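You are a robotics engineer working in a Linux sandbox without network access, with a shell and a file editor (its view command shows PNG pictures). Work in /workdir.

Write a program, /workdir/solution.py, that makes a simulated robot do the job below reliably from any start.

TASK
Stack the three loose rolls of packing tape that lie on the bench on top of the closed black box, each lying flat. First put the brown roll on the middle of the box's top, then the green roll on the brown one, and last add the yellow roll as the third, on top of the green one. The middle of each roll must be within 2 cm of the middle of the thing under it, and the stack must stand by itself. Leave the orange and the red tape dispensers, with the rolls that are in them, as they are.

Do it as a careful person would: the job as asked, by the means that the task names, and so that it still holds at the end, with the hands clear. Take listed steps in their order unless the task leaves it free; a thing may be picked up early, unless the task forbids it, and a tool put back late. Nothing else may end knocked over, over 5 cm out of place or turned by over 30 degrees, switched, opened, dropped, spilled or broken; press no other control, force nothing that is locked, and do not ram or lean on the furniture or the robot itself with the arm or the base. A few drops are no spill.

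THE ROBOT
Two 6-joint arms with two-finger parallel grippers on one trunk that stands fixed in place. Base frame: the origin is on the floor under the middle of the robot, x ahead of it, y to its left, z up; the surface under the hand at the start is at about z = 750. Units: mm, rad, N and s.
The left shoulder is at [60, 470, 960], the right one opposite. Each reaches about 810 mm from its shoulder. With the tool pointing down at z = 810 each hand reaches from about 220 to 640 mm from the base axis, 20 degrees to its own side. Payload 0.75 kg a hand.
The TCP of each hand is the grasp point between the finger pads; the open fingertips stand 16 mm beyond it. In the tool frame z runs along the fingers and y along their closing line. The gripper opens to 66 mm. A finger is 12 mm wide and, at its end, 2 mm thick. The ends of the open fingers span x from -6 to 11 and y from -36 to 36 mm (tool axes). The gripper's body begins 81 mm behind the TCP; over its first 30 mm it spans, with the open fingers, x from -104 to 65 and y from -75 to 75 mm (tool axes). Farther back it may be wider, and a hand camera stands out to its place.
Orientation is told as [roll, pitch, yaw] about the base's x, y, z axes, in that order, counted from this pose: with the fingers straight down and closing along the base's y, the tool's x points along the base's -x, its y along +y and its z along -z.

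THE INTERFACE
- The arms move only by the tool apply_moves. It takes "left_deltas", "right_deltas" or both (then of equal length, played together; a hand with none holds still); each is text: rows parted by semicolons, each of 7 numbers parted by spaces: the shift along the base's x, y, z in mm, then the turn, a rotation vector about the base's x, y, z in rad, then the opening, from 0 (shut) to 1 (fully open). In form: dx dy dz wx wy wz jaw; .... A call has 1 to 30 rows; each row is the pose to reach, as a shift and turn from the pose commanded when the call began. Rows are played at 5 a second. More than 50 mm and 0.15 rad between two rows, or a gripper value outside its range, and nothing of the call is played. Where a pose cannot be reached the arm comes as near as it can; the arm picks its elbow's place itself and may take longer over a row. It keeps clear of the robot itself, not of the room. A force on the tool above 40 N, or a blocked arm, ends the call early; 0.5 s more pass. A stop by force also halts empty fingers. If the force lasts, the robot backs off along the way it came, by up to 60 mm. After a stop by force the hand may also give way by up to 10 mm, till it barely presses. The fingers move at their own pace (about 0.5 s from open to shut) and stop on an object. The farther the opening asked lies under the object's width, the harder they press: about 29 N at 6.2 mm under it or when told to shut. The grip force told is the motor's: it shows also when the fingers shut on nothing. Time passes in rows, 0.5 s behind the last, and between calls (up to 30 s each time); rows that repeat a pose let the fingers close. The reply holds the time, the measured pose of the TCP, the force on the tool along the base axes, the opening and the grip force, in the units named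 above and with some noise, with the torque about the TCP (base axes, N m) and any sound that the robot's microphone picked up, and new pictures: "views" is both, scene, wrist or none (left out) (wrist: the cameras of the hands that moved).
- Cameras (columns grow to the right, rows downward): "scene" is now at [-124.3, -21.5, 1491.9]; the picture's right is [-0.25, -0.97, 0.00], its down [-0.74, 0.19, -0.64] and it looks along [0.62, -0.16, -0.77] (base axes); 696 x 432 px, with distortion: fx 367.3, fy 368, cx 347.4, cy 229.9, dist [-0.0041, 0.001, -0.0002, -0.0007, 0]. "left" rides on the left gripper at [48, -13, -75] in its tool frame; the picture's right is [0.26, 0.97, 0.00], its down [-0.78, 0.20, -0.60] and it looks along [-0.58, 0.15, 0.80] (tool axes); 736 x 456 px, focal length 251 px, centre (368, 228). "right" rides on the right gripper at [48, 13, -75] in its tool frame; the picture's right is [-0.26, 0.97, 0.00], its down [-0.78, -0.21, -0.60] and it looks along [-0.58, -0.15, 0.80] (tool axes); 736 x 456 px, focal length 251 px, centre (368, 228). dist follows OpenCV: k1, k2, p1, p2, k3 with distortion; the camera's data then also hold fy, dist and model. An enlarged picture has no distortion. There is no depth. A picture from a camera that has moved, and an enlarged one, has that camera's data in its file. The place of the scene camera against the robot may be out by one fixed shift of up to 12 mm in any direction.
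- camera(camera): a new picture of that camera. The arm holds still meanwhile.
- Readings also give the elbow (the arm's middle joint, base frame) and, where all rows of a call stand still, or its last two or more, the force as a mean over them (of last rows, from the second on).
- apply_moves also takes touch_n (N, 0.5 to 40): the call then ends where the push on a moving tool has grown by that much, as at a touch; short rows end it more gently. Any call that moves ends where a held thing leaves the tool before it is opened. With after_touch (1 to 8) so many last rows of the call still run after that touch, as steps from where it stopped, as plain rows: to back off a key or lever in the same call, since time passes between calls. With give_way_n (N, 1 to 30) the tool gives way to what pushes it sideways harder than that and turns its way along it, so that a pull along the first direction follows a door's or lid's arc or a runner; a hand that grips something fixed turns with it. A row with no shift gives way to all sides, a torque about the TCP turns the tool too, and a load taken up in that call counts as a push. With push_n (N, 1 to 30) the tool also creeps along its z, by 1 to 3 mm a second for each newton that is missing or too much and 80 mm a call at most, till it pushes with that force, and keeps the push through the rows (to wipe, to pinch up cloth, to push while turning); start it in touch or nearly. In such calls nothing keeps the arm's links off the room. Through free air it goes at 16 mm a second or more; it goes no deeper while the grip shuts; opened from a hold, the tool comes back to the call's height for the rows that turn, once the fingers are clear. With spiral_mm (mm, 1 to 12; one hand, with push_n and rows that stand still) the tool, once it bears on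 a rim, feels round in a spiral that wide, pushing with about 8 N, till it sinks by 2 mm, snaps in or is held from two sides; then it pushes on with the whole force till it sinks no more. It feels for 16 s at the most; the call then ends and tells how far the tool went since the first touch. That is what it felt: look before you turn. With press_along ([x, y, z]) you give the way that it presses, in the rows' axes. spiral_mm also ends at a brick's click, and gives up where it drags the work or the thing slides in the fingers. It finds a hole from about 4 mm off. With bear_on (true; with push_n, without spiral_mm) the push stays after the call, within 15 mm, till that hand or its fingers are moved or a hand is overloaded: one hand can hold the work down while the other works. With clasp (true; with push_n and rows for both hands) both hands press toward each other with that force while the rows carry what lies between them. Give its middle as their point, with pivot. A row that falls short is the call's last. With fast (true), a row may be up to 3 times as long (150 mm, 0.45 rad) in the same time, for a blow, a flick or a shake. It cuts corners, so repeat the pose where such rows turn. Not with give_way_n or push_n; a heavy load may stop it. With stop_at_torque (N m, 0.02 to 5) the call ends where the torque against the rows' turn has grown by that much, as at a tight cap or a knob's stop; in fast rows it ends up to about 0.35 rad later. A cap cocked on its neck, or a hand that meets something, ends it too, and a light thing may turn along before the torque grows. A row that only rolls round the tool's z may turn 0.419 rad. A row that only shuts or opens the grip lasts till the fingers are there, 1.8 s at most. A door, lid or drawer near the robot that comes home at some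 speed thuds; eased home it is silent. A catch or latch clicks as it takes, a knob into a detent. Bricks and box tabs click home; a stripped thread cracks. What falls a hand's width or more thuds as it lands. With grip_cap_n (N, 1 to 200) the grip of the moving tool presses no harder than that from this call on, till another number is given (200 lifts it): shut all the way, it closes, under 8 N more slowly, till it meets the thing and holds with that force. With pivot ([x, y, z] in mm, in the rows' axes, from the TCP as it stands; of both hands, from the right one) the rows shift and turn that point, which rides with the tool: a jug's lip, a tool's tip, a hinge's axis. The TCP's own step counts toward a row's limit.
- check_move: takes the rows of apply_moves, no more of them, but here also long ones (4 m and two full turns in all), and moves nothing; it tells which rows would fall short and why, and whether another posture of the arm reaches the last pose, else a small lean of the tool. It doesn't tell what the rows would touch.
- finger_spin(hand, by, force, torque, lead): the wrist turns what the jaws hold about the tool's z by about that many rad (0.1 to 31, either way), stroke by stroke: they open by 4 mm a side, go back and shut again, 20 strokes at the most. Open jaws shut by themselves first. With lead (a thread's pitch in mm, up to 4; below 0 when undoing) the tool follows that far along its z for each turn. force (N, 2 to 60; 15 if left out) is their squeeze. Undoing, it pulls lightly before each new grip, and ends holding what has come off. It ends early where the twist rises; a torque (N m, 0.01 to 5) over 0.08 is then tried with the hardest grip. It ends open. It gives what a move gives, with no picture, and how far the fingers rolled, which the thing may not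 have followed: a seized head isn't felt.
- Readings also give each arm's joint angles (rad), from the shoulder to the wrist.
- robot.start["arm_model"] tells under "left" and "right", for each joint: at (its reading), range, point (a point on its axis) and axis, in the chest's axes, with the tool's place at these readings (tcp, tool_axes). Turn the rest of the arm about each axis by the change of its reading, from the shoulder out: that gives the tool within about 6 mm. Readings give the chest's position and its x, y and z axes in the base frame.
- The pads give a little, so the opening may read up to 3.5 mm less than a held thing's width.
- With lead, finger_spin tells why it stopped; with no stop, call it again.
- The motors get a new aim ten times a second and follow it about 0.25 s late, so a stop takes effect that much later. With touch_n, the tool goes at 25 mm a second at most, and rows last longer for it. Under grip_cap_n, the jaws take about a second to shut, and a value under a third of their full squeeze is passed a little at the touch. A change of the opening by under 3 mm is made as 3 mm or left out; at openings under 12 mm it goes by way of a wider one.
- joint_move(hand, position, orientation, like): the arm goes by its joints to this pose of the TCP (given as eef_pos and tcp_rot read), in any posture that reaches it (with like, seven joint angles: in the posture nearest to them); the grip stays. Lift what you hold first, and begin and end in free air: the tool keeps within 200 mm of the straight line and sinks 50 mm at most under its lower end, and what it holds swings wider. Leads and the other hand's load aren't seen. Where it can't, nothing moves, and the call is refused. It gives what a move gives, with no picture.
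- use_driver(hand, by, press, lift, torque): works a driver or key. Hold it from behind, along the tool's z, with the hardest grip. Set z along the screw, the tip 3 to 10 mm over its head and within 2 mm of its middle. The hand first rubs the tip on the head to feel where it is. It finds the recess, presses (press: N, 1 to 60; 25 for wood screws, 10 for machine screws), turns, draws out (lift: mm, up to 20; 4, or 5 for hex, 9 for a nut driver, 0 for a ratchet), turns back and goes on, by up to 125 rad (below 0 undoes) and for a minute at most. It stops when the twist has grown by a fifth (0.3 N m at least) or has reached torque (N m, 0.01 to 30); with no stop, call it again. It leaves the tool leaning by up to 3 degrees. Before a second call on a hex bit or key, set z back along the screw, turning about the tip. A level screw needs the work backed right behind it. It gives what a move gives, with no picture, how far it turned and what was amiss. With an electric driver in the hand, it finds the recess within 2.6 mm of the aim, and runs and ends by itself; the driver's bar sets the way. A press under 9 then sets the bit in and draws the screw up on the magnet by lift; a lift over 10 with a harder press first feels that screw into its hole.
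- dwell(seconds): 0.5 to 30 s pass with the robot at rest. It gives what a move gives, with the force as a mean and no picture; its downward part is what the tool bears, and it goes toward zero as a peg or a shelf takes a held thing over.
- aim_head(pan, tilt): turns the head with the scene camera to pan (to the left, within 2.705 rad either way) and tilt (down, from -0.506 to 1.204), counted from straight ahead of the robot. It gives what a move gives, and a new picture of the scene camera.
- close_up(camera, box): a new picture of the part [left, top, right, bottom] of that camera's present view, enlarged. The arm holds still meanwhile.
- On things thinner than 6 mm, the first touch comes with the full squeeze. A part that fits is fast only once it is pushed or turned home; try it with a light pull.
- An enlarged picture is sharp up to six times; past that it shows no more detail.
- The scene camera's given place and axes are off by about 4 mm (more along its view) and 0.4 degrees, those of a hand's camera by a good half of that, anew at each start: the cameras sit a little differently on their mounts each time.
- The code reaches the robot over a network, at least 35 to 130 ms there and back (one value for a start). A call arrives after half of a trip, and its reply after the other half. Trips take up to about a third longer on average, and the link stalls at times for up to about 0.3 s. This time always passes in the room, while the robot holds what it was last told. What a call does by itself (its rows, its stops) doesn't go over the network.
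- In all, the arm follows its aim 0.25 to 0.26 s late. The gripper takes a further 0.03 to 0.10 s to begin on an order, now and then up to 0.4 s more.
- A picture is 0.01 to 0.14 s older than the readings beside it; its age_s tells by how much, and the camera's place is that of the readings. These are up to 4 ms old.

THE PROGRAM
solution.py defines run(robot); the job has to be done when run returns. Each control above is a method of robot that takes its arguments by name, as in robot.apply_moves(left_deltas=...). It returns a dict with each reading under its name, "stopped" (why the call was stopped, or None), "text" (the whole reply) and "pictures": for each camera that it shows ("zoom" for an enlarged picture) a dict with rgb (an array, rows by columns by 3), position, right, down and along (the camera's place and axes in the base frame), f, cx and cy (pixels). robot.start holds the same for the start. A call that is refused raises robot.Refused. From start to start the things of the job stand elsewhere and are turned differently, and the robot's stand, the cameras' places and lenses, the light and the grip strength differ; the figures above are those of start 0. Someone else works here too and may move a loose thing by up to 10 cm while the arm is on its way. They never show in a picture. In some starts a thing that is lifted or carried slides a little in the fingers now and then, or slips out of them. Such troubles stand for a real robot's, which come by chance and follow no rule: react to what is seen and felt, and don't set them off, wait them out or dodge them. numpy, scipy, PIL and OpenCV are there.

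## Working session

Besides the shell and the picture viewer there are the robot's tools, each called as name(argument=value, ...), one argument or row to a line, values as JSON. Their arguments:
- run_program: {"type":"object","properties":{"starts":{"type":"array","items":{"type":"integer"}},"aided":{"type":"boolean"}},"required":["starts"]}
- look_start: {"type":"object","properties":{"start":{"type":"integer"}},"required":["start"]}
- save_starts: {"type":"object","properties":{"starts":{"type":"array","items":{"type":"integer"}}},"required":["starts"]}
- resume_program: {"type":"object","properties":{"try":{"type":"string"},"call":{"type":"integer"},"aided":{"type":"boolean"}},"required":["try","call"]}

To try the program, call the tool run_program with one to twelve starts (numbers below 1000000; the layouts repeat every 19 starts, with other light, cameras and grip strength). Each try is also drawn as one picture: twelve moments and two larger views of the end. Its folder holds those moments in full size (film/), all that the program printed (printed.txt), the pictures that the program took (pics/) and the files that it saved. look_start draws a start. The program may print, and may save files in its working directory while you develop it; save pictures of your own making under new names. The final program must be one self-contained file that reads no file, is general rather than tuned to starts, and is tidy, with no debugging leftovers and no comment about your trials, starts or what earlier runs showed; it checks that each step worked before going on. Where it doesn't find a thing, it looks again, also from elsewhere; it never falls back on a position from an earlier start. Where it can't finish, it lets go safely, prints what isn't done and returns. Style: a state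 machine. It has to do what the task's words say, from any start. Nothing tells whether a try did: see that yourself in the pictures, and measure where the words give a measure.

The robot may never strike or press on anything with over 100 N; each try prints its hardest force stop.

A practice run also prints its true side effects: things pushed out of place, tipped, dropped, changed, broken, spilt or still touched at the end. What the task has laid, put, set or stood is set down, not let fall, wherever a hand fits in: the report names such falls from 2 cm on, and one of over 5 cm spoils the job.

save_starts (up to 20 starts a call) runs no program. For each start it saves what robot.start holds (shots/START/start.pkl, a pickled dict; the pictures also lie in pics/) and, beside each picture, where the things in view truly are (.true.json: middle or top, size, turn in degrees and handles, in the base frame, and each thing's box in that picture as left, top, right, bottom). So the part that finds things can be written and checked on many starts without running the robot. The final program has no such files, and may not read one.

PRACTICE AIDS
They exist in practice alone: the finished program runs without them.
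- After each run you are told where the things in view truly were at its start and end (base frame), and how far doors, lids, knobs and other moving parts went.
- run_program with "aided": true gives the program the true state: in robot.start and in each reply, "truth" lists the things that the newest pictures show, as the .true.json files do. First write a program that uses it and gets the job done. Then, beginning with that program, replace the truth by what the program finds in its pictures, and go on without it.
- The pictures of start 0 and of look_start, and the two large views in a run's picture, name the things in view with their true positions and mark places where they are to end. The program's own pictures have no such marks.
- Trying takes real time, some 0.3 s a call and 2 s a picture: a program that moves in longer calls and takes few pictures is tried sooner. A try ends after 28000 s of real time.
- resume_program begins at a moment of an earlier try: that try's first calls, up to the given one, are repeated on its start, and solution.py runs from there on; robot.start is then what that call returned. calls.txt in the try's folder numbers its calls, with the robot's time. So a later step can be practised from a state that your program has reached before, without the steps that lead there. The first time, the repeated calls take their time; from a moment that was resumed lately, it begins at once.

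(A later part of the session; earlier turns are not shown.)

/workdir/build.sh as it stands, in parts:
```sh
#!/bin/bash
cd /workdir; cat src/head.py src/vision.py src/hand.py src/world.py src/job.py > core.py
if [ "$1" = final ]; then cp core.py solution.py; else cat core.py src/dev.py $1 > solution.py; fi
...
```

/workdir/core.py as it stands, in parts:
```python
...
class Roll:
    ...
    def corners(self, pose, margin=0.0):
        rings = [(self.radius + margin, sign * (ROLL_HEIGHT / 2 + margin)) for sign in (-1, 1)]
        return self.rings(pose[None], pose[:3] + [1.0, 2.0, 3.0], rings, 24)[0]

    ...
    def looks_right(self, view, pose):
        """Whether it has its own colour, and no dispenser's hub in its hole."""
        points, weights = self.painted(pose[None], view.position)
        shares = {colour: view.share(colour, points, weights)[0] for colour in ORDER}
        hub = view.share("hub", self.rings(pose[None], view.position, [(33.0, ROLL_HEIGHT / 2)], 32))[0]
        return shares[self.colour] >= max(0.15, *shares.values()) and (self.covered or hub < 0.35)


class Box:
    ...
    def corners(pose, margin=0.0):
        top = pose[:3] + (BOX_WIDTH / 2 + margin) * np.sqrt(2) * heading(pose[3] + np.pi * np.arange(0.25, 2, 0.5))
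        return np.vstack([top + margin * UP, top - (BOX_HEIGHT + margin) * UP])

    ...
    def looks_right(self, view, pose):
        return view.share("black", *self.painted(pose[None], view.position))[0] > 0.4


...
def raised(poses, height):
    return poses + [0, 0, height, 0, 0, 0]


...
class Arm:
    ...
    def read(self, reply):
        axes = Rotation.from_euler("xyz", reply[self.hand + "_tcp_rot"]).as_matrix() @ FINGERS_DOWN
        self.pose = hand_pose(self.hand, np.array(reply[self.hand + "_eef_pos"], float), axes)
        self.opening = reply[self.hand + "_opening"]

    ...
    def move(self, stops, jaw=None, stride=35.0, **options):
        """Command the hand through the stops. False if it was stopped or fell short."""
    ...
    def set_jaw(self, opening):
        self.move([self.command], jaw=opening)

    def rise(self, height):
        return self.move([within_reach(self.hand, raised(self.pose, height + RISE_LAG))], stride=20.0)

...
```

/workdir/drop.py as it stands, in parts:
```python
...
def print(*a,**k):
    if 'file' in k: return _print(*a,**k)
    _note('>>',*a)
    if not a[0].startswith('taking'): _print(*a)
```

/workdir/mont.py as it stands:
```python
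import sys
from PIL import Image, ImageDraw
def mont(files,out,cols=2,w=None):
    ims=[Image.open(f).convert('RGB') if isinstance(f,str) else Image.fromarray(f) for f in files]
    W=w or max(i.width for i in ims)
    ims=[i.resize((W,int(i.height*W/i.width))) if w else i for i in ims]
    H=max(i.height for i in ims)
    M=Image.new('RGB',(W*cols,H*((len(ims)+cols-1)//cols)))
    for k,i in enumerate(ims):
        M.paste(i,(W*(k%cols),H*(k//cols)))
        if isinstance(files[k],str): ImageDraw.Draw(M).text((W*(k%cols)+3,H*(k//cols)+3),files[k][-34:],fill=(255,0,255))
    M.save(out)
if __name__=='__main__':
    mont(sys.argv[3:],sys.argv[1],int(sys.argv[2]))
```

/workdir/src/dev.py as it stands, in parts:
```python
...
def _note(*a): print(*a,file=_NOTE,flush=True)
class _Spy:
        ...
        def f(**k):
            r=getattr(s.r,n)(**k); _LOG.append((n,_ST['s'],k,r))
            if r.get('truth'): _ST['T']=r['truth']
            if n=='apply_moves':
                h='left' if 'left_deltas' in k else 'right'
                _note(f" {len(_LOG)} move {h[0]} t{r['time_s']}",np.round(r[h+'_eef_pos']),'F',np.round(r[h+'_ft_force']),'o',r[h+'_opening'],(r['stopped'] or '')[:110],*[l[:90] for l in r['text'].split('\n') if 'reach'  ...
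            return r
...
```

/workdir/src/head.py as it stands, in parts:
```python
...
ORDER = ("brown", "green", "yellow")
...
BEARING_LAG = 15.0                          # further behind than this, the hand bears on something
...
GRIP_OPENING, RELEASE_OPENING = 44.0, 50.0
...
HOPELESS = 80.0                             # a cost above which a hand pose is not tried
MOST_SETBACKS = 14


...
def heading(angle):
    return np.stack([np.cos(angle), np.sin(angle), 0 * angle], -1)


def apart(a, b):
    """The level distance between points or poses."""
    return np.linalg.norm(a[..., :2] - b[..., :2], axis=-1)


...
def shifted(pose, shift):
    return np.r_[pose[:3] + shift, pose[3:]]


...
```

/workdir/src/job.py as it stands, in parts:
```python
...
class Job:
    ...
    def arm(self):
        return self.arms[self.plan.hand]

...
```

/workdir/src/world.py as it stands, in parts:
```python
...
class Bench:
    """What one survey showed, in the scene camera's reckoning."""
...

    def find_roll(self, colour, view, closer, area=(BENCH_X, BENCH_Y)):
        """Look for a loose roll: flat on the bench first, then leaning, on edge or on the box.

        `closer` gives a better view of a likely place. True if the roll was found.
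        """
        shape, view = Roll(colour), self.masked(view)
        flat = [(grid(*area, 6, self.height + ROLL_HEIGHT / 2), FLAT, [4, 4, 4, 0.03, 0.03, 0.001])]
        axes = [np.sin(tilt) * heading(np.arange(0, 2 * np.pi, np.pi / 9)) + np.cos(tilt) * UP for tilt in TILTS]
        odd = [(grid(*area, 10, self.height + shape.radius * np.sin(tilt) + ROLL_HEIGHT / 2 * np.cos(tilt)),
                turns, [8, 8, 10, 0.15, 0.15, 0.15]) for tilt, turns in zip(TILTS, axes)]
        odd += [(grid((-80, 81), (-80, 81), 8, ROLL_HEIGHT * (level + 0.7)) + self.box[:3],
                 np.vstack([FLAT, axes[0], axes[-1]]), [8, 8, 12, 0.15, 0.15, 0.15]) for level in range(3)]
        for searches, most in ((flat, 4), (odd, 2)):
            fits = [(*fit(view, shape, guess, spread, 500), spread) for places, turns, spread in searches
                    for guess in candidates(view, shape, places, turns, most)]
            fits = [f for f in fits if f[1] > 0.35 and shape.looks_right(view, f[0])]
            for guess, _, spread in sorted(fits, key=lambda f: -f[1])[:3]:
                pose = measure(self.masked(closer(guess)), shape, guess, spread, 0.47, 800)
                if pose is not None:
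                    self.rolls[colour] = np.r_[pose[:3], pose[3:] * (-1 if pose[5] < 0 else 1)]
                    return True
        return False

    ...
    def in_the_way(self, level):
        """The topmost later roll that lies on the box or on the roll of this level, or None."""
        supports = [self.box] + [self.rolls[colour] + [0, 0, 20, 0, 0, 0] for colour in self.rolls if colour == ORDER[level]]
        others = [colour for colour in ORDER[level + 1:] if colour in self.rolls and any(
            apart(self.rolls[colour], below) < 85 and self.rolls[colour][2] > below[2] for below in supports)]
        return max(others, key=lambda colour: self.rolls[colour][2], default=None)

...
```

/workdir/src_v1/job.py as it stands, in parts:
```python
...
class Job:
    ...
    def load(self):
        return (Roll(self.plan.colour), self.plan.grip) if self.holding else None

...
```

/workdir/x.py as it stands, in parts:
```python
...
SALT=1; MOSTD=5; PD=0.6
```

```bash
cd /workdir; cat src/job.py
```

```text
# ---------------------------------------------------------------- the job

class Job:
    """The state machine. Each state does one step, checks it, and returns the next state."""

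    def __init__(self, robot):
        self.robot = robot
        self.arms = {hand: Arm(robot, hand) for hand in SHOULDER}
        self.head = Head(robot)
        self.bench = None           # the last survey
        self.plan = None
        self.holding = False
        self.shift = np.zeros(3)    # from the scene camera's reckoning to that of the arms
        self.laid = set()           # the rolls that were last let go resting in their seat
        self.failed = []            # hand poses at which a grip has failed
        self.setbacks = 0
        self.trouble = None

    def run(self):
        state = self.clear_view
        while state is not None:
            try:
                state = state()
            except self.robot.Refused as refusal:
                state = self.retry(f"the robot refused a call ({refusal})")

    # ---- helpers

    @property
    def arm(self):
        return self.arms[self.plan.hand]

    @property
    def held(self):
        """The pose of the held roll, in the scene camera's reckoning."""
        return shifted(roll_in(self.arm.pose, self.plan.grip), -self.shift)

    @property
    def gap(self):
        """How high the held roll is over its seat."""
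        return self.held[2] - self.plan.seat[2]

    def dropped(self):
        return self.holding and self.arm.opening < THINNEST_WALL

    def note(self, trouble, weight=1):
        print(trouble)
        self.trouble = trouble
        self.setbacks += weight

    def retry(self, trouble, weight=1):
        """Note what went wrong, and begin again with a look at the bench."""
        self.note(trouble, weight)
        return self.clear_view if self.setbacks <= MOST_SETBACKS + 6 else self.give_up

    def travel(self, arm, goal, lift=0.0, **options):
        """Take a hand, and what it holds, over everything to the goal."""
        load = (Roll(self.plan.colour), self.plan.grip) if self.holding and arm is self.arm else None
        return arm.move(route(self.bench, self.shift, arm, goal, load, lift), **options)

    def park(self, arm):
        goal = PARKED[arm.hand]
        if np.linalg.norm((arm.pose - goal)[:3]) < 35:
            return True
        if self.bench is None:
            return arm.move([within_reach(arm.hand, raised(arm.pose, max(goal[2] - arm.pose[2], 0))), goal])
        return self.travel(arm, goal)

    def sight_roll(self, expected, spread, tilt, least=0.38):
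        """The roll as the hand's camera sees it, in the arm's reckoning, or None."""
        return measure(self.arm.look(), Roll(self.plan.colour), expected, [spread] * 3 + [tilt] * 3, least, 4000)

    def sight_load(self):
        """Measure by the scene camera how the roll sits in the fingers.

        Gives whether the roll was seen, and the picture with the hand and the roll hidden.
        """
        shape, hand = Roll(self.plan.colour), shifted(self.arm.pose, -self.shift)
        view = self.head.close_up(self.plan.seat[:3] - 25 * UP, 135)
        view.hide_balls(*hand_balls(self.arm.hand, hand, self.arm.opening))
        roll = measure(view, shape, self.held, [8, 8, 6, 0.06, 0.06, 0.02], 0.55, 3000)
        if roll is None:
            roll = measure(view, shape, self.held, [13, 13, 13, 0.3, 0.3, 0.1], 0.4, 16000)
        if roll is not None:
            self.plan.grip = grip_on(hand, roll)
        view.hide_body(shape.corners(self.held, 2))
        return roll is not None, view

    def seat_is_there(self, view):
        """Whether the thing that is to carry the roll still stands where the survey saw it."""
        if self.plan.level is None:
            return True
        if self.plan.level == 0:
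            shape, pose, spread = Box(), self.bench.box, [8, 8, 3, 0.08]
        else:
            below = ORDER[self.plan.level - 1]
            shape, pose, spread = Roll(below, True), self.bench.rolls[below], [6, 6, 1, 0.005, 0.005, 0.005]
        now = measure(view, shape, pose, spread, 0.35, 800)
        return now is not None and apart(now, pose) < 8

    def aim_load(self, gap):
        """The hand pose that makes the held roll lie level, so far over its seat."""
        goal = shifted(self.plan.seat, self.shift + gap * UP)
        return pose_for(self.arm.hand, self.plan.grip, goal, self.arm.pose)

    def sound_levels(self):
        """How many rolls, from the bottom up, were set down in their order and lie well."""
        bench, level = self.bench, 0
        while (level < bench.stacked and ORDER[level] in self.laid and ORDER[level] in bench.rolls
               and apart(bench.rolls[ORDER[level]], bench.seat(level)) < STACK_TOLERANCE):
            level += 1
        return level

    # ---- states: looking and deciding

    def clear_view(self):
        """Take both hands out of the scene camera's way."""
        for arm in self.arms.values():
            if not self.park(arm) and not self.dropped():
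                arm.rise(30)
                return self.retry(f"the {arm.hand} hand was stopped on its way aside")
        return self.lost_roll if self.dropped() else self.survey

    def survey(self):
        """Find the box, the stack on it and the loose rolls; turn the head if something is missing."""
        bench = None
        for aim in range(len(Head.AIMS)):
            self.head.aim(aim)
            overview = self.head.overview()
            if bench is None:
                bench, first_view = self.head.find_stack(overview), overview
            if bench is not None:
                for colour in ORDER:
                    if colour not in bench.rolls and not (self.holding and colour == self.plan.colour):
                        bench.find_roll(colour, overview, self.head.close_up)
                if len(bench.rolls) + self.holding == len(ORDER):
                    break
        self.head.aim(0)
        if bench is None:
            return self.set_aside if self.holding else self.retry("the black box was not found", 4)
        bench.level_box(first_view.position)
        bench.map_clutter(first_view)
        self.bench = bench
        return self.choose if len(bench.rolls) + self.holding == len(ORDER) or self.holding else self.search

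    def search(self):
        """Look behind the box for a missing roll with the hands' cameras, from either side."""
        bench = self.bench
        area = [(middle - 260, middle + 260) for middle in bench.box[:2] + [100, 0]]
        for hand, side in (("right", -1), ("left", 1)):
            missing = [colour for colour in ORDER if colour not in bench.rolls]
            if missing:
                arm = self.arms[hand]
                self.travel(arm, within_reach(hand, np.r_[bench.box[:3] + [50, 170 * side, 200], 0, 0, 0]))
                view = arm.look()
                seen, score = fit(view, Box(), shifted(bench.box, self.shift), [18, 18, 10, 0.06], 4000)
                view.position -= (seen - bench.box)[:3] if score > 0.3 else self.shift
                for colour in missing:
                    bench.find_roll(colour, view, lambda _: view, area)
                self.park(arm)
        return self.choose

    def choose(self):
        """Decide which roll goes where next."""
        bench, level = self.bench, self.sound_levels()
        if level == len(ORDER):
            return self.finish
        if self.setbacks > MOST_SETBACKS:
            return self.set_aside if self.holding else self.give_up
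        colour = ORDER[level]
        in_the_way = bench.in_the_way(level)
        if self.holding:
            if self.plan.colour != colour or in_the_way:
                return self.set_aside
            self.plan.seat, self.plan.level = bench.seat(level), level
            return self.carry
        if colour in self.laid:
            self.laid.discard(colour)
            self.note(f"the {colour} roll no longer lies well in the stack")
        if in_the_way:
            colour, seat, level = in_the_way, bench.free_spot(bench.box, in_the_way), None
        elif colour in bench.rolls:
            seat = bench.seat(level)
        else:
            return self.retry(f"the {colour} roll was not found", 4)
        self.plan = plan_transfer(bench, colour, seat, level, self.head.view.position, self.failed)
        if self.plan.cost > HOPELESS:
            return self.retry(f"no safe grip on the {colour} roll is within reach", 4)
        print(f"taking the {colour} roll with the {self.plan.hand} hand")
        return self.approach

    # ---- states: taking a roll

    def approach(self):
        """Bring the open fingers over the roll's wall, guided by the hand's camera."""
        arm, plan = self.arm, self.plan
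        surveyed = roll_in(plan.pick, plan.grip)
        if not self.travel(arm, backed_off(plan.pick, LOOK_BACK), jaw=GRIP_OPENING):
            self.failed.append(plan.pick)
            return self.retry(f"the hand was stopped on its way to the {plan.colour} roll")
        roll = self.sight_roll(surveyed, 11, 0.05)
        for _ in range(4):
            if roll is None or np.linalg.norm((roll - surveyed)[:3]) > 35:
                return self.retry(f"the {plan.colour} roll is not where it was")
            plan.pick = pose_for(arm.hand, plan.grip, roll, plan.pick)
            ready = backed_off(plan.pick, READY_BACK)
            off = (ready - arm.pose)[:3] @ tool_axes(ready)
            if np.hypot(*off[:2]) < 7 and off[2] < 12:
                self.shift = (roll - surveyed)[:3]
                return self.take
            arm.correct(backed_off(ready, max(-off[2], 0)), stride=20.0)
            roll = self.sight_roll(roll, 5, 0.03)
        self.failed.append(plan.pick)
        return self.retry(f"the hand did not come to rest over the {plan.colour} roll")

    def take(self):
        """Lower the fingers astride the wall, see that they are, and shut them."""
        arm, plan = self.arm, self.plan
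        expected = roll_in(plan.pick, plan.grip)
        for _ in range(3):
            back = min(READY_BACK - 10, np.linalg.norm((plan.pick - arm.pose)[:3]))
            arm.correct(backed_off(plan.pick, back), plan.pick, stride=10.0)
            roll = self.sight_roll(expected, 3, 0.012, 0.3)
            if roll is None:
                break
            plan.pick = pose_for(arm.hand, plan.grip, roll, arm.pose)
            off = (plan.pick - arm.pose)[:3] @ tool_axes(plan.pick)
            if np.hypot(*off[:2]) > 13:
                break
            if off[2] < 6:
                arm.set_jaw(0)
                if not THINNEST_WALL < arm.opening < THICKEST_WALL:
                    break
                plan.grip = grip_on(arm.pose, roll) - [0, off[1], 0, 0, 0, 0]
                self.holding = True
                self.laid.discard(plan.colour)
                del self.bench.rolls[plan.colour]
                return self.lift
            if arm.lag > BEARING_LAG + 5:
                break
        self.failed.append(plan.pick)
        arm.set_jaw(GRIP_OPENING)
        arm.move([within_reach(arm.hand, raised(backed_off(arm.pose, 60), RISE_LAG))], stride=20.0)
        return self.retry(f"the fingers did not get hold of the {plan.colour} roll")

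    def lift(self):
        """Raise the roll off what it lay on."""
        self.arm.rise(25)
        return self.lost_roll if self.dropped() else self.carry

    # ---- states: laying it down

    def set_aside(self):
        """Give the held roll a seat on the bare bench."""
        self.plan.seat, self.plan.level = self.bench.free_spot(self.arm.pose), None
        return self.carry

    def carry(self):
        """Bring the roll to hover over its seat."""
        arm, plan = self.arm, self.plan
        poses = pose_for(arm.hand, plan.grip, plan.seat, arm.pose, SPINS)
        costs = place_costs(self.bench, arm.hand, plan.colour, poses, plan.seat, self.head.view.position)
        if costs.min() > HOPELESS and plan.level is not None:
            self.note(f"the {plan.colour} roll cannot be stacked in this grip")
            return self.set_aside
        goal = poses[np.argmin(costs + 0.1 * (poses[:, 5] - arm.pose[5]) ** 2)]
        arrived = self.travel(arm, shifted(goal, self.shift * [0.5, 0.5, 1] + HOVER_GAP * UP), 40, stride=28.0)
        if self.dropped():
            return self.lost_roll
        if not arrived:
            arm.rise(30)
            return self.retry(f"the hand was stopped while carrying the {plan.colour} roll")
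        return self.align

    def align(self):
        """Centre and level the hovering roll over its seat, by the scene camera."""
        arm, plan = self.arm, self.plan
        for _ in range(4):
            seen, view = self.sight_load()
            if not seen and plan.level is not None:
                self.note(f"the {plan.colour} roll cannot be seen over the stack")
                return self.set_aside
            if tilt_of(self.held) > 0.25 and self.setbacks <= MOST_SETBACKS:
                self.note(f"the {plan.colour} roll has turned in the fingers")
                return self.carry
            if not self.seat_is_there(view):
                return self.retry(f"the seat of the {plan.colour} roll is not where it was")
            if apart(self.held, plan.seat) < AIM_TOLERANCE and tilt_of(self.held) < 0.06:
                break
            arm.correct(self.aim_load(max(self.gap, 22)), stride=10.0)
            if self.dropped():
                return self.lost_roll
        return self.lower

    def lower(self):
        """Ease the roll down, until it is seen in its seat or the hand bears on it."""
        arm, plan = self.arm, self.plan
        on_bench = plan.level is None
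        seen = True
        for _ in range(9):
            if self.gap > 14:
                arm.correct(self.aim_load(7), stride=6.0)
            else:
                arm.correct(self.aim_load(-3) if seen else raised(arm.pose, -8), stride=2.0)
            if self.dropped():
                return self.lost_roll
            seen, view = self.sight_load()
            bears = arm.lag > BEARING_LAG
            if not (seen or on_bench):
                break
            if (seen and self.gap < 2) or (bears and self.gap < (25 if on_bench else 9)):
                if on_bench or (apart(self.held, plan.seat) < STACK_TOLERANCE and self.seat_is_there(view)):
                    return self.release
                break
            if arm.lag > BEARING_LAG + 5:
                break
        arm.rise(40)
        return self.retry(f"the {plan.colour} roll did not come to rest in its seat")

    def release(self):
        """Open the fingers and draw them straight up out of the roll."""
        self.arm.set_jaw(RELEASE_OPENING)
        self.holding = False
        self.bench.rolls[self.plan.colour] = self.plan.seat
        if self.plan.level is not None:
            self.laid.add(self.plan.colour)
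        self.arm.rise(60)
        return self.clear_view

    def lost_roll(self):
        """The roll has left the fingers: get clear of it and let it come to rest."""
        self.holding = False
        self.arm.set_jaw(RELEASE_OPENING)
        self.arm.rise(90)
        self.robot.dwell(seconds=2.0)
        return self.retry(f"the {self.plan.colour} roll slipped out of the fingers")

    # ---- states: the end

    def finish(self):
        offsets = [apart(self.bench.rolls[colour], self.bench.seat(level)) for level, colour in enumerate(ORDER)]
        print("done; off the middle by " + ", ".join(f"{c} {o:.0f} mm" for c, o in zip(ORDER, offsets)))

    def give_up(self):
        left = ORDER[self.sound_levels():] if self.bench else ORDER
        print(f"not done: {self.trouble}; still to be stacked: {', '.join(left)}")


def run(robot):
    Job(robot).run()
```

```bash
cd /workdir; cat drop.py; cat src/dev.py; cat ev.sh nv.sh; cat sheet.py; ls runs | tail -30; cat stats.py moved.py
```

```text
# ---- provoked drops
_D={'n':0}
_mv0=Arm.move
def _mv2(self,stops,jaw=None,stride=35.0,**o):
    if _ST['s']=='carry' and len(stops)>1:
        if 'rng' not in _D:
            _D['rng']=np.random.default_rng(int(np.asarray(self.robot.start['pictures']['scene']['rgb']).sum())%2**31+SALT)
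        g=_D['rng']
        if _D['n']<MOSTD and g.random()<PD:
            _D['n']+=1
            P=steps(self.command,stops,stride); k=max(1,int(len(P)*g.uniform(0.25,0.85)))
            _note('WEAK at',np.round(P[k-1][:3]))
            _mv0(self,list(P[:k]),jaw,stride+1)
            _mv0(self,list(P[k:k+2]),self.opening+g.uniform(3.5,7),stride+1)
            _mv0(self,[self.command],0,stride)
            return False
    return _mv0(self,stops,jaw,stride,**o)
Arm.move=_mv2
_print=print
def print(*a,**k):
    if 'file' in k: return _print(*a,**k)
    _note('>>',*a)
    if not a[0].startswith('taking'): _print(*a)


# ---- DEV
import pickle as _pk, time as _tm
_LOG=[]; _NOTE=open('notes.txt','w'); _ST={'s':''}
np.set_printoptions(suppress=True,linewidth=200,precision=2)
def _note(*a): print(*a,file=_NOTE,flush=True)
class _Spy:
    def __init__(s,r): s.r=r; s.start=r.start; s.Refused=r.Refused
    def __getattr__(s,n):
        def f(**k):
            r=getattr(s.r,n)(**k); _LOG.append((n,_ST['s'],k,r))
            if r.get('truth'): _ST['T']=r['truth']
            if n=='apply_moves':
                h='left' if 'left_deltas' in k else 'right'
                _note(f" {len(_LOG)} move {h[0]} t{r['time_s']}",np.round(r[h+'_eef_pos']),'F',np.round(r[h+'_ft_force']),'o',r[h+'_opening'],(r['stopped'] or '')[:110],*[l[:90] for l in r['text'].split('\n') if 'reach' in l or 'sound' in l or 'heard' in l])
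            return r
        return f
_measure=measure
def measure(view,shape,guess,spread,least=0.4,tries=2000):
    pose,score=fit(view,shape,guess,spread,tries); ok=shape.looks_right(view,pose)
    T=[t for t in _ST.get('T',[]) if t['name']==('tape box' if shape.colour=='black' else 'tape roll')]
    tx=''
    if T:
        c=[np.array(t['centre'])+(50*UP if shape.colour=='black' else 0) for t in T]; i=np.argmin([np.linalg.norm(x-pose[:3]) for x in c]); tx=f"err {np.round(pose[:3]-c[i],1)} true {c[i]} tilt {T[i]['tilt']}"
    _note(f"   {len(_LOG)} see {shape.colour}{'*' if getattr(shape,'covered',0) else ''} {'cam' if view.focal[0]==251 else 'scn'} {np.round(pose[:3],1)} {pose[3:5]} d{np.linalg.norm((pose-guess)[:3]):.0f} s{score:.2f} {'' if ok else 'NOTRIGHT'} {'' if score>=least else 'LOW'} {tx}")
    return pose if score>=least and ok else None
def _wrap(n):
    f=getattr(Job,n)
    def g(self):
        _ST['s']=n; t=_tm.process_time(); _note(n.upper(), *([self.plan.hand,'cost %.1f'%self.plan.cost,'grip',self.plan.grip,'pick',self.plan.pick] if n=='approach' else []))
        if _HOOK: _HOOK(self,n)
        r=f(self); t=_tm.process_time()-t
        if t>4: _note('   cpu',round(t,1))
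        return r
    setattr(Job,n,g)
_move=Arm.move
def _mv(self,*a,**k):
    r=_move(self,*a,**k); _note('      lag %.0f'%self.lag); return r
Arm.move=_mv
_HOOK=None
for _n in 'clear_view survey search set_aside choose approach take lift carry align lower release lost_roll finish give_up'.split(): _wrap(_n)
def run(robot):
    try: Job(_Spy(robot)).run()
    finally: _pk.dump((robot.start,_LOG),open('log.pkl','wb'))
#!/bin/bash
for d in "$@"; do echo "== $d"; awk '/^SURVEY|^SEARCH/{s=1} /^CHOOSE/{s=0} /^>>|^WEAK|^SEARCH|^SET_ASIDE|cpu/{print} /^APPROACH/{print "    cost",$4} s&&/see (brown|green|yellow) /&&!/LOW|NOTRIGHT/&&!/tilt (0|180)$/{print} /heard|stopped/{print}' $d/notes.txt | sed 's/  */ /g' | cut -c1-150; done
#!/bin/bash
# compact view of notes: nv.sh RUN FROM_PATTERN LINES
awk '/^      lag/{printf " %s",$0; next}{printf "\n%s",$0}' $1/notes.txt | sed 's/  */ /g' | sed -n "/$2/,\$p" | head -${3:-60} | cut -c1-${4:-170}
import pickle,sys,numpy as np
from mont import mont
s,L=pickle.load(open(sys.argv[1]+'/log.pkl','rb'))
ims=[]
for i in sys.argv[4:]:
    r=L[int(i)-1][3]
    for c,p in r['pictures'].items(): ims.append(p['rgb'])
mont(ims,'pics/a.png',int(sys.argv[2]),int(sys.argv[3]))
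008_start1012
008_start123456
008_start20013
008_start300014
008_start4015
008_start55016
008_start676017
008_start7018
008_start888019
008_start90020
009_start0
009_start1
009_start2
009_start3
010_start0
010_start1
010_start2
010_start3
010_start4
010_start5
011_start1
011_start2
011_start6
011_start7
012_start10
012_start11
012_start12
012_start13
012_start8
012_start9
import sys,re,glob,numpy as np
np.set_printoptions(suppress=True,precision=1,linewidth=200)
for d in sys.argv[1:]:
    L=open(d+'/notes.txt').read().split('\n')
    st='';box=[];roll=[];top=[]
    for l in L:
        if l and l[0]!=' ': st=l.split()[0]
        m=re.search(r'see (\w+)(\*?) (\w+) .*? s([\d.]+) +err \[(.*?)\] true \[(.*?)\]',l)
        if m and m[3]=='scn' and st=='SURVEY':
            e=np.array(m[5].split(),float); t=np.array(m[6].split(),float)
            if m[1]=='black': box.append(e)
            elif t[2]<800: roll.append(e)
            elif not m[2]: top.append(e)
    print(d,'bench rolls',np.mean(roll,0),'tops',np.mean(top,0),'box-top',*[b-np.mean(top,0) for b in box])
import sys,re,numpy as np
np.set_printoptions(suppress=True,precision=0,linewidth=200)
for d in sys.argv[1:]:
    st='';P={};G=[];g=None
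    for l in open(d+'/notes.txt'):
        if l and l[0]!=' ': st=l.split()[0]
        m=re.search(r'see (\w+)(\*?) (\w+) \[(.*?)\] \[(.*?)\] d(\d+) s([\d.]+) (.*)',l)
        if not m or 'LOW' in m[8] or 'NOT' in m[8]: continue
        p=np.array(m[4].split(),float)
        if m[3]=='scn' and st=='SURVEY' and (p[2]<800 or m[1]=='black'): P.setdefault(m[1],[]).append(p)
        if m[3]=='cam' and st in('LIFT','ALIGN'): G.append(int(m[6]))
    print(d[5:],*[f"{k}{v[0][:2]}±{np.abs(np.array(v)-v[0]).max():.0f}" for k,v in P.items()],'grip shifts',G)
```

```bash
cd /workdir; ./ev.sh runs/012_start9 runs/012_start10 runs/012_start11; ls runs/012_start9; cat runs/012_start9/printed.txt
```

```text
== runs/012_start9
>> taking the brown roll with the right hand
 cost 3.5
WEAK at [371. -94. 966.]
>> the brown roll slipped out of the fingers
>> taking the brown roll with the right hand
 cost 5.2
>> taking the green roll with the right hand
 cost 2.2
>> taking the yellow roll with the right hand
 cost 2.5
>> done; off the middle by brown 2 mm, green 2 mm, yellow 2 mm
== runs/012_start10
>> taking the brown roll with the left hand
 cost 4.3
WEAK at [406. -25. 947.]
>> the brown roll slipped out of the fingers
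>> taking the brown roll with the right hand
 cost 5.3
WEAK at [394. -86. 956.]
>> the brown roll slipped out of the fingers
>> taking the brown roll with the right hand
 cost 5.2
WEAK at [ 372. -100. 952.]
>> the brown roll slipped out of the fingers
>> taking the brown roll with the right hand
 cost 5.1
>> taking the green roll with the right hand
 cost 2.6
WEAK at [ 391. -167. 987.]
>> the green roll slipped out of the fingers
 107 see green scn [ 364.5 -340.5 813.8] [-0.56 0.38] d3 s0.69 err [-5.5 2.5 8.8] true [ 370. -343. 805.] tilt 132
>> taking the green roll with the right hand
 cost 3.8
WEAK at [ 361. -176. 997.]
 118 move r t170.7 [ 355. -139. 998.] F [-15. -12. -6.] o 23.2 heard: thud
>> the green roll slipped out of the fingers
>> taking the green roll with the right hand
 cost 3.2
>> taking the yellow roll with the right hand
 cost 2.7
>> done; off the middle by brown 2 mm, green 2 mm, yellow 1 mm
== runs/012_start11
>> taking the brown roll with the left hand
 cost 2.6
WEAK at [353. 290. 904.]
 18 move l t24.1 [351. 266. 930.] F [-10. 8. -2.] o 17.0 heard: thud
>> the brown roll slipped out of the fingers
>> taking the brown roll with the left hand
 cost 2.6
WEAK at [353. 127. 943.]
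>> the brown roll slipped out of the fingers
>> taking the brown roll with the left hand
 cost 2.6
>> taking the green roll with the right hand
 cost 3.3
WEAK at [ 370. -143. 977.]
 81 move r t114.9 [ 367. -116. 984.] F [ -9. -10. -5.] o 20.2 heard: thud
>> the green roll slipped out of the fingers
>> taking the green roll with the right hand
 cost 3.7
WEAK at [ 397. -69. 1007.]
 105 move r t152.9 [381. -37. 993.] F [13. 18. 4.] o 20.0 heard: thud
>> the green roll slipped out of the fingers
 113 see green scn [265.7 -95.5 807.8] [ 0.44 -0.9 ] d2 s0.61 err [ 6.7 12.5 4.8] true [ 259. -108. 803.] tilt 90
>> taking the green roll with the right hand
 cost 5.9
WEAK at [ 299. -9. 1052.]
 125 move r t188.3 [ 297. -2. 1053.] F [-6. -8. -2.] o 24.0 heard: thud
>> the green roll slipped out of the fingers
 133 see green scn [251.4 103.8 855.2] [-0.27 0.96] d11 s0.58 err [13.4 12.8 52.2] true [238. 91. 803.] tilt 90
>> taking the green roll with the left hand
 cost 13.9
>> the green roll is not where it was
 140 see green scn [253.5 104.8 860.8] [ 0.28 -0.96] d7 s0.58 err [15.5 13.8 57.8] true [238. 91. 803.] tilt 90
>> taking the green roll with the left hand
 cost 13.4
>> the green roll is not where it was
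 147 see green scn [256. 105.2 857. ] [ 0.28 -0.96] d9 s0.56 err [18. 14.2 54. ] true [238. 91. 803.] tilt 90
>> taking the green roll with the left hand
 cost 14.0
>> the green roll is not where it was
 154 see green scn [217.9 94.4 809. ] [-0.31 0.95] d4 s0.54 err [-20.1 3.4 6. ] true [238. 91. 803.] tilt 90
>> taking the green roll with the left hand
 cost 24.2
>> taking the yellow roll with the right hand
 cost 3.9
>> done; off the middle by brown 1 mm, green 1 mm, yellow 3 mm
calls.txt
film
film.png
log.pkl
notes.txt
pics
printed.txt
solution.py
the brown roll slipped out of the fingers
done; off the middle by brown 2 mm, green 2 mm, yellow 2 mm
```

```bash
cd /workdir; ./nv.sh runs/012_start9 WEAK 60 160
```

```text
WEAK at [371. -94. 966.]
 19 move r t25.4 [370. -94. 951.] F [12. 16. -2.] o 12.2 lag -14
 20 move r t26.5 [ 371. -147. 966.] F [12. 13. 1.] o 19.2 lag -8
 21 move r t27.7 [ 371. -148. 966.] F [11. 12. 1.] o 0.0 lag -8
LOST_ROLL
 22 move r t28.9 [ 371. -148. 966.] F [12. 14. 1.] o 50.2 lag -8
 23 move r t30.7 [ 371. -146. 1054.] F [-1. -2. -8.] o 50.2 lag -14
>> the brown roll slipped out of the fingers
CLEAR_VIEW
 25 move r t36.8 [ 302. -460. 1055.] F [12. 1. 7.] o 50.2 lag 2
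SURVEY
 27 see black scn [ 342.8 -121.7 843.9] [0.62] d2 s0.63 err [ 0.8 -2.7 -6.1] true [ 342. -119. 850.] tilt 0
 27 see yellow scn [ 338. -189. 961.7] [ 0.05 -0.02] d3 s0.19 LOW err [ -9. -116. 87.7] true [347. -73. 874.] tilt 0
 27 see brown scn [345.2 -74.5 872.3] [ 0.01 -0. ] d6 s0.83 err [-1.8 -1.5 -1.7] true [347. -73. 874.] tilt 0
 28 see green scn [ 326.8 -280.9 774.7] [0.01 0. ] d1 s0.71 err [-3.2 -0.9 0.7] true [ 330. -280. 774.] tilt 0
 29 see yellow scn [ 527.2 -251.9 772.9] [-0. 0.] d7 s0.75 err [-2.8 -1.9 -1.1] true [ 530. -250. 774.] tilt 0
CHOOSE
>> taking the brown roll with the right hand
APPROACH right cost 5.2 grip [ 4.54 44.75 5.06 -0.37 0. -0.93] pick [388.05 -87.63 878.47 0.36 -0.13 1.22]
 30 move r t43.1 [ 375. -128. 974.] F [2. 2. 7.] o 44.3 lag 6
 31 see brown cam [347.4 -63.1 882.7] [ 0. -0.05] d16 s0.69 err [0.4 9.9 8.7] true [347. -73. 874.] tilt 0
 32 move r t44.9 [382. -99. 930.] F [-10. -10. 1.] o 44.3 lag 0
 33 see brown cam [347.6 -65.5 880.3] [ 0. -0.05] d3 s0.68 err [0.6 7.5 6.3] true [347. -73. 874.] tilt 0
TAKE
 34 move r t47.4 [390. -80. 886.] F [-12. -11. 1.] o 44.3 lag 0
 35 see brown cam [347.3 -67.9 878.9] [-0. -0.05] d3 s0.60 err [0.3 5.1 4.9] true [347. -73. 874.] tilt 0
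 36 move r t49.0 [391. -79. 886.] F [-10. -10. -0.] o 14.2 lag 0
LIFT
 37 move r t50.2 [386. -83. 900.] F [ -2. -1. -12.] o 14.2 lag -24
CARRY
 38 move r t52.8 [ 376. -144. 925.] F [1. 2. 6.] o 14.2 lag 5
ALIGN
 39 see brown scn [ 338.1 -127. 911.9] [0.01 0.04] d4 s0.73 err [-2.9 -1. -0.1] true [ 341. -126. 912.] tilt 2
 39 see black scn [ 341.6 -121.3 846.6] [0.62] d3 s0.74 err [-0.4 -2.3 -3.4] true [ 342. -119. 850.] tilt 0
 40 move r t54.2 [ 379. -138. 924.] F [0. 2. 5.] o 14.2 lag 5
 41 see brown scn [ 340. -120.2 911.4] [ 0.01 -0. ] d1 s0.73 err [-3. -1.2 -0.6] true [ 343. -119. 912.] tilt 0
 41 see black scn [ 341.7 -121.3 846.3] [0.62] d4 s0.74 err [-0.3 -2.3 -3.7] true [ 342. -119. 850.] tilt 0
LOWER
 42 move r t56.6 [ 379. -138. 893.] F [2. 0. 4.] o 14.2 lag 5
 43 see brown scn [ 339.6 -119.5 881.2] [ 0.01 -0. ] d1 s0.77 err [-2.4 -1.5 0.2] true [ 342. -118. 881.] tilt 0
 44 move r t58.9 [ 380. -137. 886.] F [ 2. 1. 12.] o 14.2 lag 8
 45 see brown scn [ 340. -118.8 874. ] [ 0.01 -0.01] d1 s0.75 err [-3. -1.8 -0. ] true [ 343. -117. 874.] tilt 1
 45 see black scn [ 341.9 -121.4 845.7] [0.62] d4 s0.74 err [-0.1 -2.4 -4.3] true [ 342. -119. 850.] tilt 0
RELEASE
 46 move r t60.5 [ 379. -138. 883.] F [2. 1. 6.] o 50.2 lag 6
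 47 move r t62.1 [ 376. -140. 938.] F [ -1. -0. -11.] o 50.2 lag -18
CLEAR_VIEW
 48 move r t66.1 [ 301. -458. 1056.] F [13. 1. 8.] o 50.2 lag 3
SURVEY
 50 see black scn [ 342.5 -121.5 845. ] [0.62] d2 s0.64 err [ 0.5 -2.5 -5. ] true [ 342. -119. 850.] tilt 0
 50 see yellow scn [ 339.6 -195.3 965.7] [ 0.05 -0.03] d4 s0.20 LOW err [ -3.4 -78.3 91.7] true [ 343. -117. 874.] tilt 0
 50 see brown scn [ 341.3 -119. 872.1] [0.01 0. ] d4 s0.84 err [-1.7 -2. -1.9] true [ 343. -117. 874.] tilt 0
 51 see green scn [ 326.9 -281. 774.5] [0.01 0. ] d1 s0.71 err [-3.1 -1. 0.5] true [ 330. -280. 774.] tilt 0
 52 see yellow scn [ 527. -251.9 773.2] [0. 0.] d6 s0.75 err [-3. -1.9 -0.8] true [ 530. -250. 774.] tilt 0
CHOOSE
>> taking the green roll with the right hand
APPROACH right cost 2.2 grip [ 2.5 45.75 4. -0. 0. -1. ] pick [ 351.94 -319.36 778.39 -0. 0.01 0.52]
 53 move r t71.3 [ 354. -319. 885.] F [3. 1. 7.] o 44.3 lag 9
 54 see green cam [ 332.1 -268.4 777.1] [-0.02 -0.05] d14 s0.72 err [ 2.1 11.6 3.1] true [ 330. -280. 774.] tilt 0
 55 move r t73.1 [ 356. -311. 830.] F [4. 1. 8.] o 44.3 lag 7
```

```bash
cd /workdir; awk '/^      lag/{next}{print}' runs/012_start11/notes.txt | sed 's/  */ /g' | sed -n '/^ 13[0-9] /p;/^ 15[0-9] /p' | cut -c1-150; python3 sheet.py runs/012_start11 3 480 130 133 135
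```

```text
 130 move r t200.4 [ 302. -459. 1058.] F [11. 1. 6.] o 49.4 
 132 see black scn [339.2 40.4 856.7] [0.37] d2 s0.54 err [ 5.2 12.4 6.7] true [334. 28. 850.] tilt 0
 132 see brown scn [338.5 39.6 882. ] [ 0. -0.01] d2 s0.81 err [ 3.5 12.6 8. ] true [335. 27. 874.] tilt 180
 133 see green scn [251.4 103.8 855.2] [-0.27 0.96] d11 s0.58 err [13.4 12.8 52.2] true [238. 91. 803.] tilt 90
 134 see yellow scn [533.6 -85.7 783.1] [ 0. -0.] d3 s0.76 err [ 3.6 14.3 9.1] true [ 530. -100. 774.] tilt 0
 135 move l t208.2 [298. 204. 905.] F [3. 0. 6.] o 44.3 
 136 see green cam [221. 97.8 801.1] [-0.22 0.98] d62 s0.74 err [-17. 6.8 -1.9] true [238. 91. 803.] tilt 90
 137 move l t213.1 [ 302. 399. 1056.] F [10. -5. 6.] o 44.3 
 139 see black scn [339.2 40.4 856.7] [0.37] d2 s0.54 err [ 5.2 12.4 6.7] true [334. 28. 850.] tilt 0
 139 see brown scn [338.5 39.6 882. ] [ 0. -0.01] d2 s0.81 err [ 3.5 12.6 8. ] true [335. 27. 874.] tilt 180
 150 see green cam [220.8 98.7 800.8] [-0.22 0.98] d67 s0.74 err [-17.2 7.7 -2.2] true [238. 91. 803.] tilt 90
 151 move l t239.0 [ 301. 399. 1055.] F [11. -4. 6.] o 44.3 
 153 see black scn [339.2 40.4 856.6] [0.37] d2 s0.54 err [ 5.2 12.4 6.6] true [334. 28. 850.] tilt 0
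 153 see brown scn [338.6 39.6 881.9] [ 0. -0.01] d2 s0.81 err [ 3.6 12.6 7.9] true [335. 27. 874.] tilt 180
 154 see green scn [217.9 94.4 809. ] [-0.31 0.95] d4 s0.54 err [-20.1 3.4 6. ] true [238. 91. 803.] tilt 90
 155 see yellow scn [533.6 -85.7 783. ] [ 0. -0.] d3 s0.76 err [ 3.6 14.3 9. ] true [ 530. -100. 774.] tilt 0
 156 move l t246.8 [261. 195. 861.] F [ 2. -0. 6.] o 44.3 
 157 see green cam [220. 90.6 806.3] [-0.22 0.98] d5 s0.69 err [-18. -0.4 3.3] true [238. 91. 803.] tilt 90
 158 move l t248.9 [263. 150. 820.] F [-7. 6. 6.] o 44.3 
 159 see green cam [223.1 90. 807.2] [-0.21 0.98] d3 s0.65 err [-14.9 -1. 4.2] true [238. 91. 803.] tilt 90
```

View /workdir/pics/a.png

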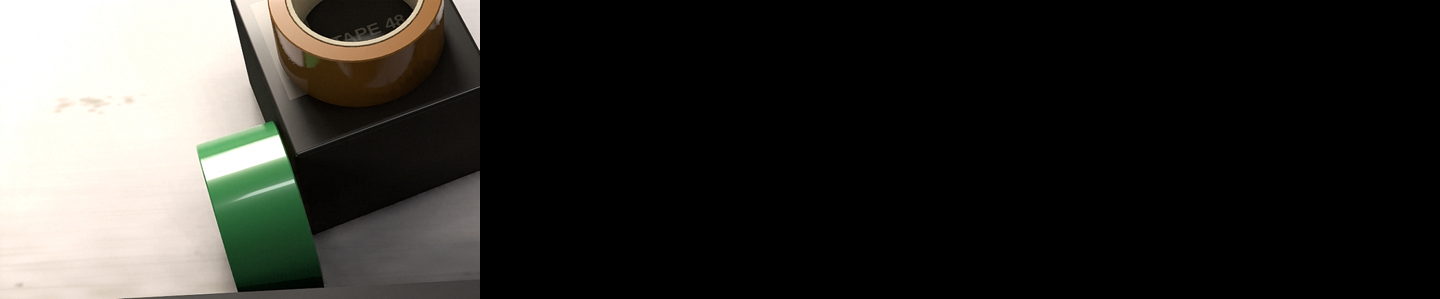

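```bash
cd /workdir; cat > disp.py <<'E'
import pickle,sys,numpy as np
for d in sys.argv[1:]:
    s,L=pickle.load(open(d+'/log.pkl','rb')); last={}
    print(d)
    for i,(n,st,k,r) in enumerate(L):
        for t in r.get('truth') or []:
            if 'roll' in t['name'] and 'disp' not in t['name']: continue
            key=t['name']+str(t.get('id',''))
            c=np.array(t['centre']); P=last.setdefault(key,[])
            if not P or min(np.linalg.norm(c-p) for p in P)>3:
                print('  ',i+1,st,key,c,t.get('turn'),); P.append(c)
E
python3 disp.py runs/012_start10 runs/012_start11
```

```text
runs/012_start10
   1 clear_view tape box [369. -79. 800.] None
   1 clear_view tape dispenser [ 403. -417.  783.] None
   1 clear_view tape dispenser [ 724. -585.  783.] None
   1 clear_view anti-slip strip pack [ 292. -415.  757.] None
   2 clear_view shoe box [ 462. -607.  790.] None
   9 approach used tape strip [693.  96. 768.] None
   98 carry tape dispenser [ 405. -420.  784.] None
   118 carry tape dispenser [ 413. -436.  783.] None
   118 carry anti-slip strip pack [ 287. -415.  757.] None
   134 take anti-slip strip pack [ 276. -415.  757.] None
   150 approach scale power key [896. -82. 781.] None
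   151 approach tare key [ 896. -238.  781.] None
   151 approach printer power key [ 965. -418.  856.] None
runs/012_start11
   1 clear_view tape box [334.  28. 800.] None
   1 clear_view tape dispenser [ 383. -303.  783.] None
   1 clear_view tape dispenser [ 643. -295.  783.] None
   1 clear_view anti-slip strip pack [ 242. -315.  757.] None
   2 clear_view shoe box [ 412. -507.  790.] None
   2 clear_view left long flap of the shipping carton [ 500. -833.  910.] None
   9 approach used tape strip [642. 196. 768.] None
   105 carry tape dispenser [ 399. -314.  783.] None
   181 approach tare key [ 846. -138.  781.] None
   181 approach scale power key [846.  18. 781.] None
   181 approach printer power key [ 915. -318.  856.] None
   183 approach parcel scale [968. -60. 777.] None
```

```bash
cd /workdir; python3 - <<'E'
import re
p='src/world.py'; s=open(p).read()
s=s.replace('''    def find_roll(self, colour, view, closer''','''    def bears(self, shape, pose):
        """Whether a roll in this pose would rest on the bench, or lie over the box or another roll."""
        return (abs(shape.corners(pose)[:, 2].min() - self.height) < 22
                or any(apart(pose, below) < 80 and pose[2] > below[2] for below in [self.box, *self.rolls.values()]))

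    def find_roll(self, colour, view, closer''')
s=s.replace("fits = [f for f in fits if f[1] > 0.35 and shape.looks_right(view, f[0])]","fits = [f for f in fits if f[1] > 0.35 and shape.looks_right(view, f[0]) and self.bears(shape, f[0])]")
s=s.replace('''                if pose is not None:
                    self.rolls[colour] = np.r_''','''                if pose is not None and self.bears(shape, pose):
                    self.rolls[colour] = np.r_''')
s=s.replace('''        supports = [self.box] + [self.rolls[colour] + [0, 0, 20, 0, 0, 0] for colour in self.rolls if colour == ORDER[level]]
''','''        supports = [self.box] + [raised(pose, 20) for colour, pose in self.rolls.items() if colour == ORDER[level]]
''')
open(p,'w').write(s)
p='src/job.py'; s=open(p).read()
s=s.replace('''        return self.clear_view if self.setbacks <= MOST_SETBACKS + 6 else self.give_up
''','''        if self.setbacks <= MOST_SETBACKS + SPARE_SETBACKS:
            return self.clear_view
        return self.let_go if self.holding else self.give_up
''')
s=s.replace('''    # ---- states: the end
''','''    # ---- states: the end

    def let_go(self):
        """No seat could be reached: lower the roll by feel onto what is under it, and leave it there."""
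        arm, self.holding = self.arm, False
        while arm.lag < BEARING_LAG and arm.command[2] > self.bench.height:
            if not arm.move([raised(arm.command, -10)], stride=3.0):
                break
        arm.set_jaw(RELEASE_OPENING)
        arm.rise(90)
        return self.give_up
''')
open(p,'w').write(s)
p='src/head.py'; s=open(p).read()
s=s.replace("MOST_SETBACKS = 14\n","MOST_SETBACKS, SPARE_SETBACKS = 14, 6       # the spare ones serve only to set a held roll down\n")
open(p,'w').write(s)
p='src/dev.py'; s=open(p).read()
s=s.replace("lost_roll finish","lost_roll let_go finish")
open(p,'w').write(s)
E
cat > fake.py <<'E'
# ---- falsified beliefs
_F={'done':set()}
_print=print
def print(*a,**k):
    if 'file' in k: return _print(*a,**k)
    _note('>>',*a)
    if not a[0].startswith('taking'): _print(*a)
def _off(job,lo=15,hi=100):
    g=_F.setdefault('g',np.random.default_rng(int(np.asarray(job.robot.start['pictures']['scene']['rgb']).sum())%2**31+SALT))
    d=(lo+(hi-lo)*g.random()**2)*heading(np.array(g.uniform(0,6.28))); _note('WEAK off',np.round(d)); return d
def _once(*k):
    if k in _F['done']: return False
    _F['done'].add(k); return True
def _HOOK(job,n):
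    p=job.plan
    if MODE=='roll' and n=='approach' and _once(p.colour):
        d=_off(job); p.pick=shifted(p.pick,d); job.bench.rolls[p.colour]=shifted(job.bench.rolls[p.colour],d)
    if MODE=='late' and n=='take' and _once(p.colour):
        d=_off(job); p.pick=shifted(p.pick,d); job.arm.move([shifted(job.arm.command,d)])
    if MODE=='box' and n=='lift' and _once(p.colour):
        d=_off(job); b=job.bench; b.box=shifted(b.box,d); p.seat=shifted(p.seat,d)
        for c in ORDER[:b.stacked]:
            if c in b.rolls: b.rolls[c]=shifted(b.rolls[c],d)
if MODE=='hide':
    _fr=Bench.find_roll
    def _fr2(self,colour,view,closer,*a):
        if not a and colour=='green': return False
        return _fr(self,colour,view,closer,*a)
    Bench.find_roll=_fr2
E
(echo "SALT=1; MODE='roll'"; cat fake.py) > x.py; ./build.sh x.py
```

```text
(no output)
```

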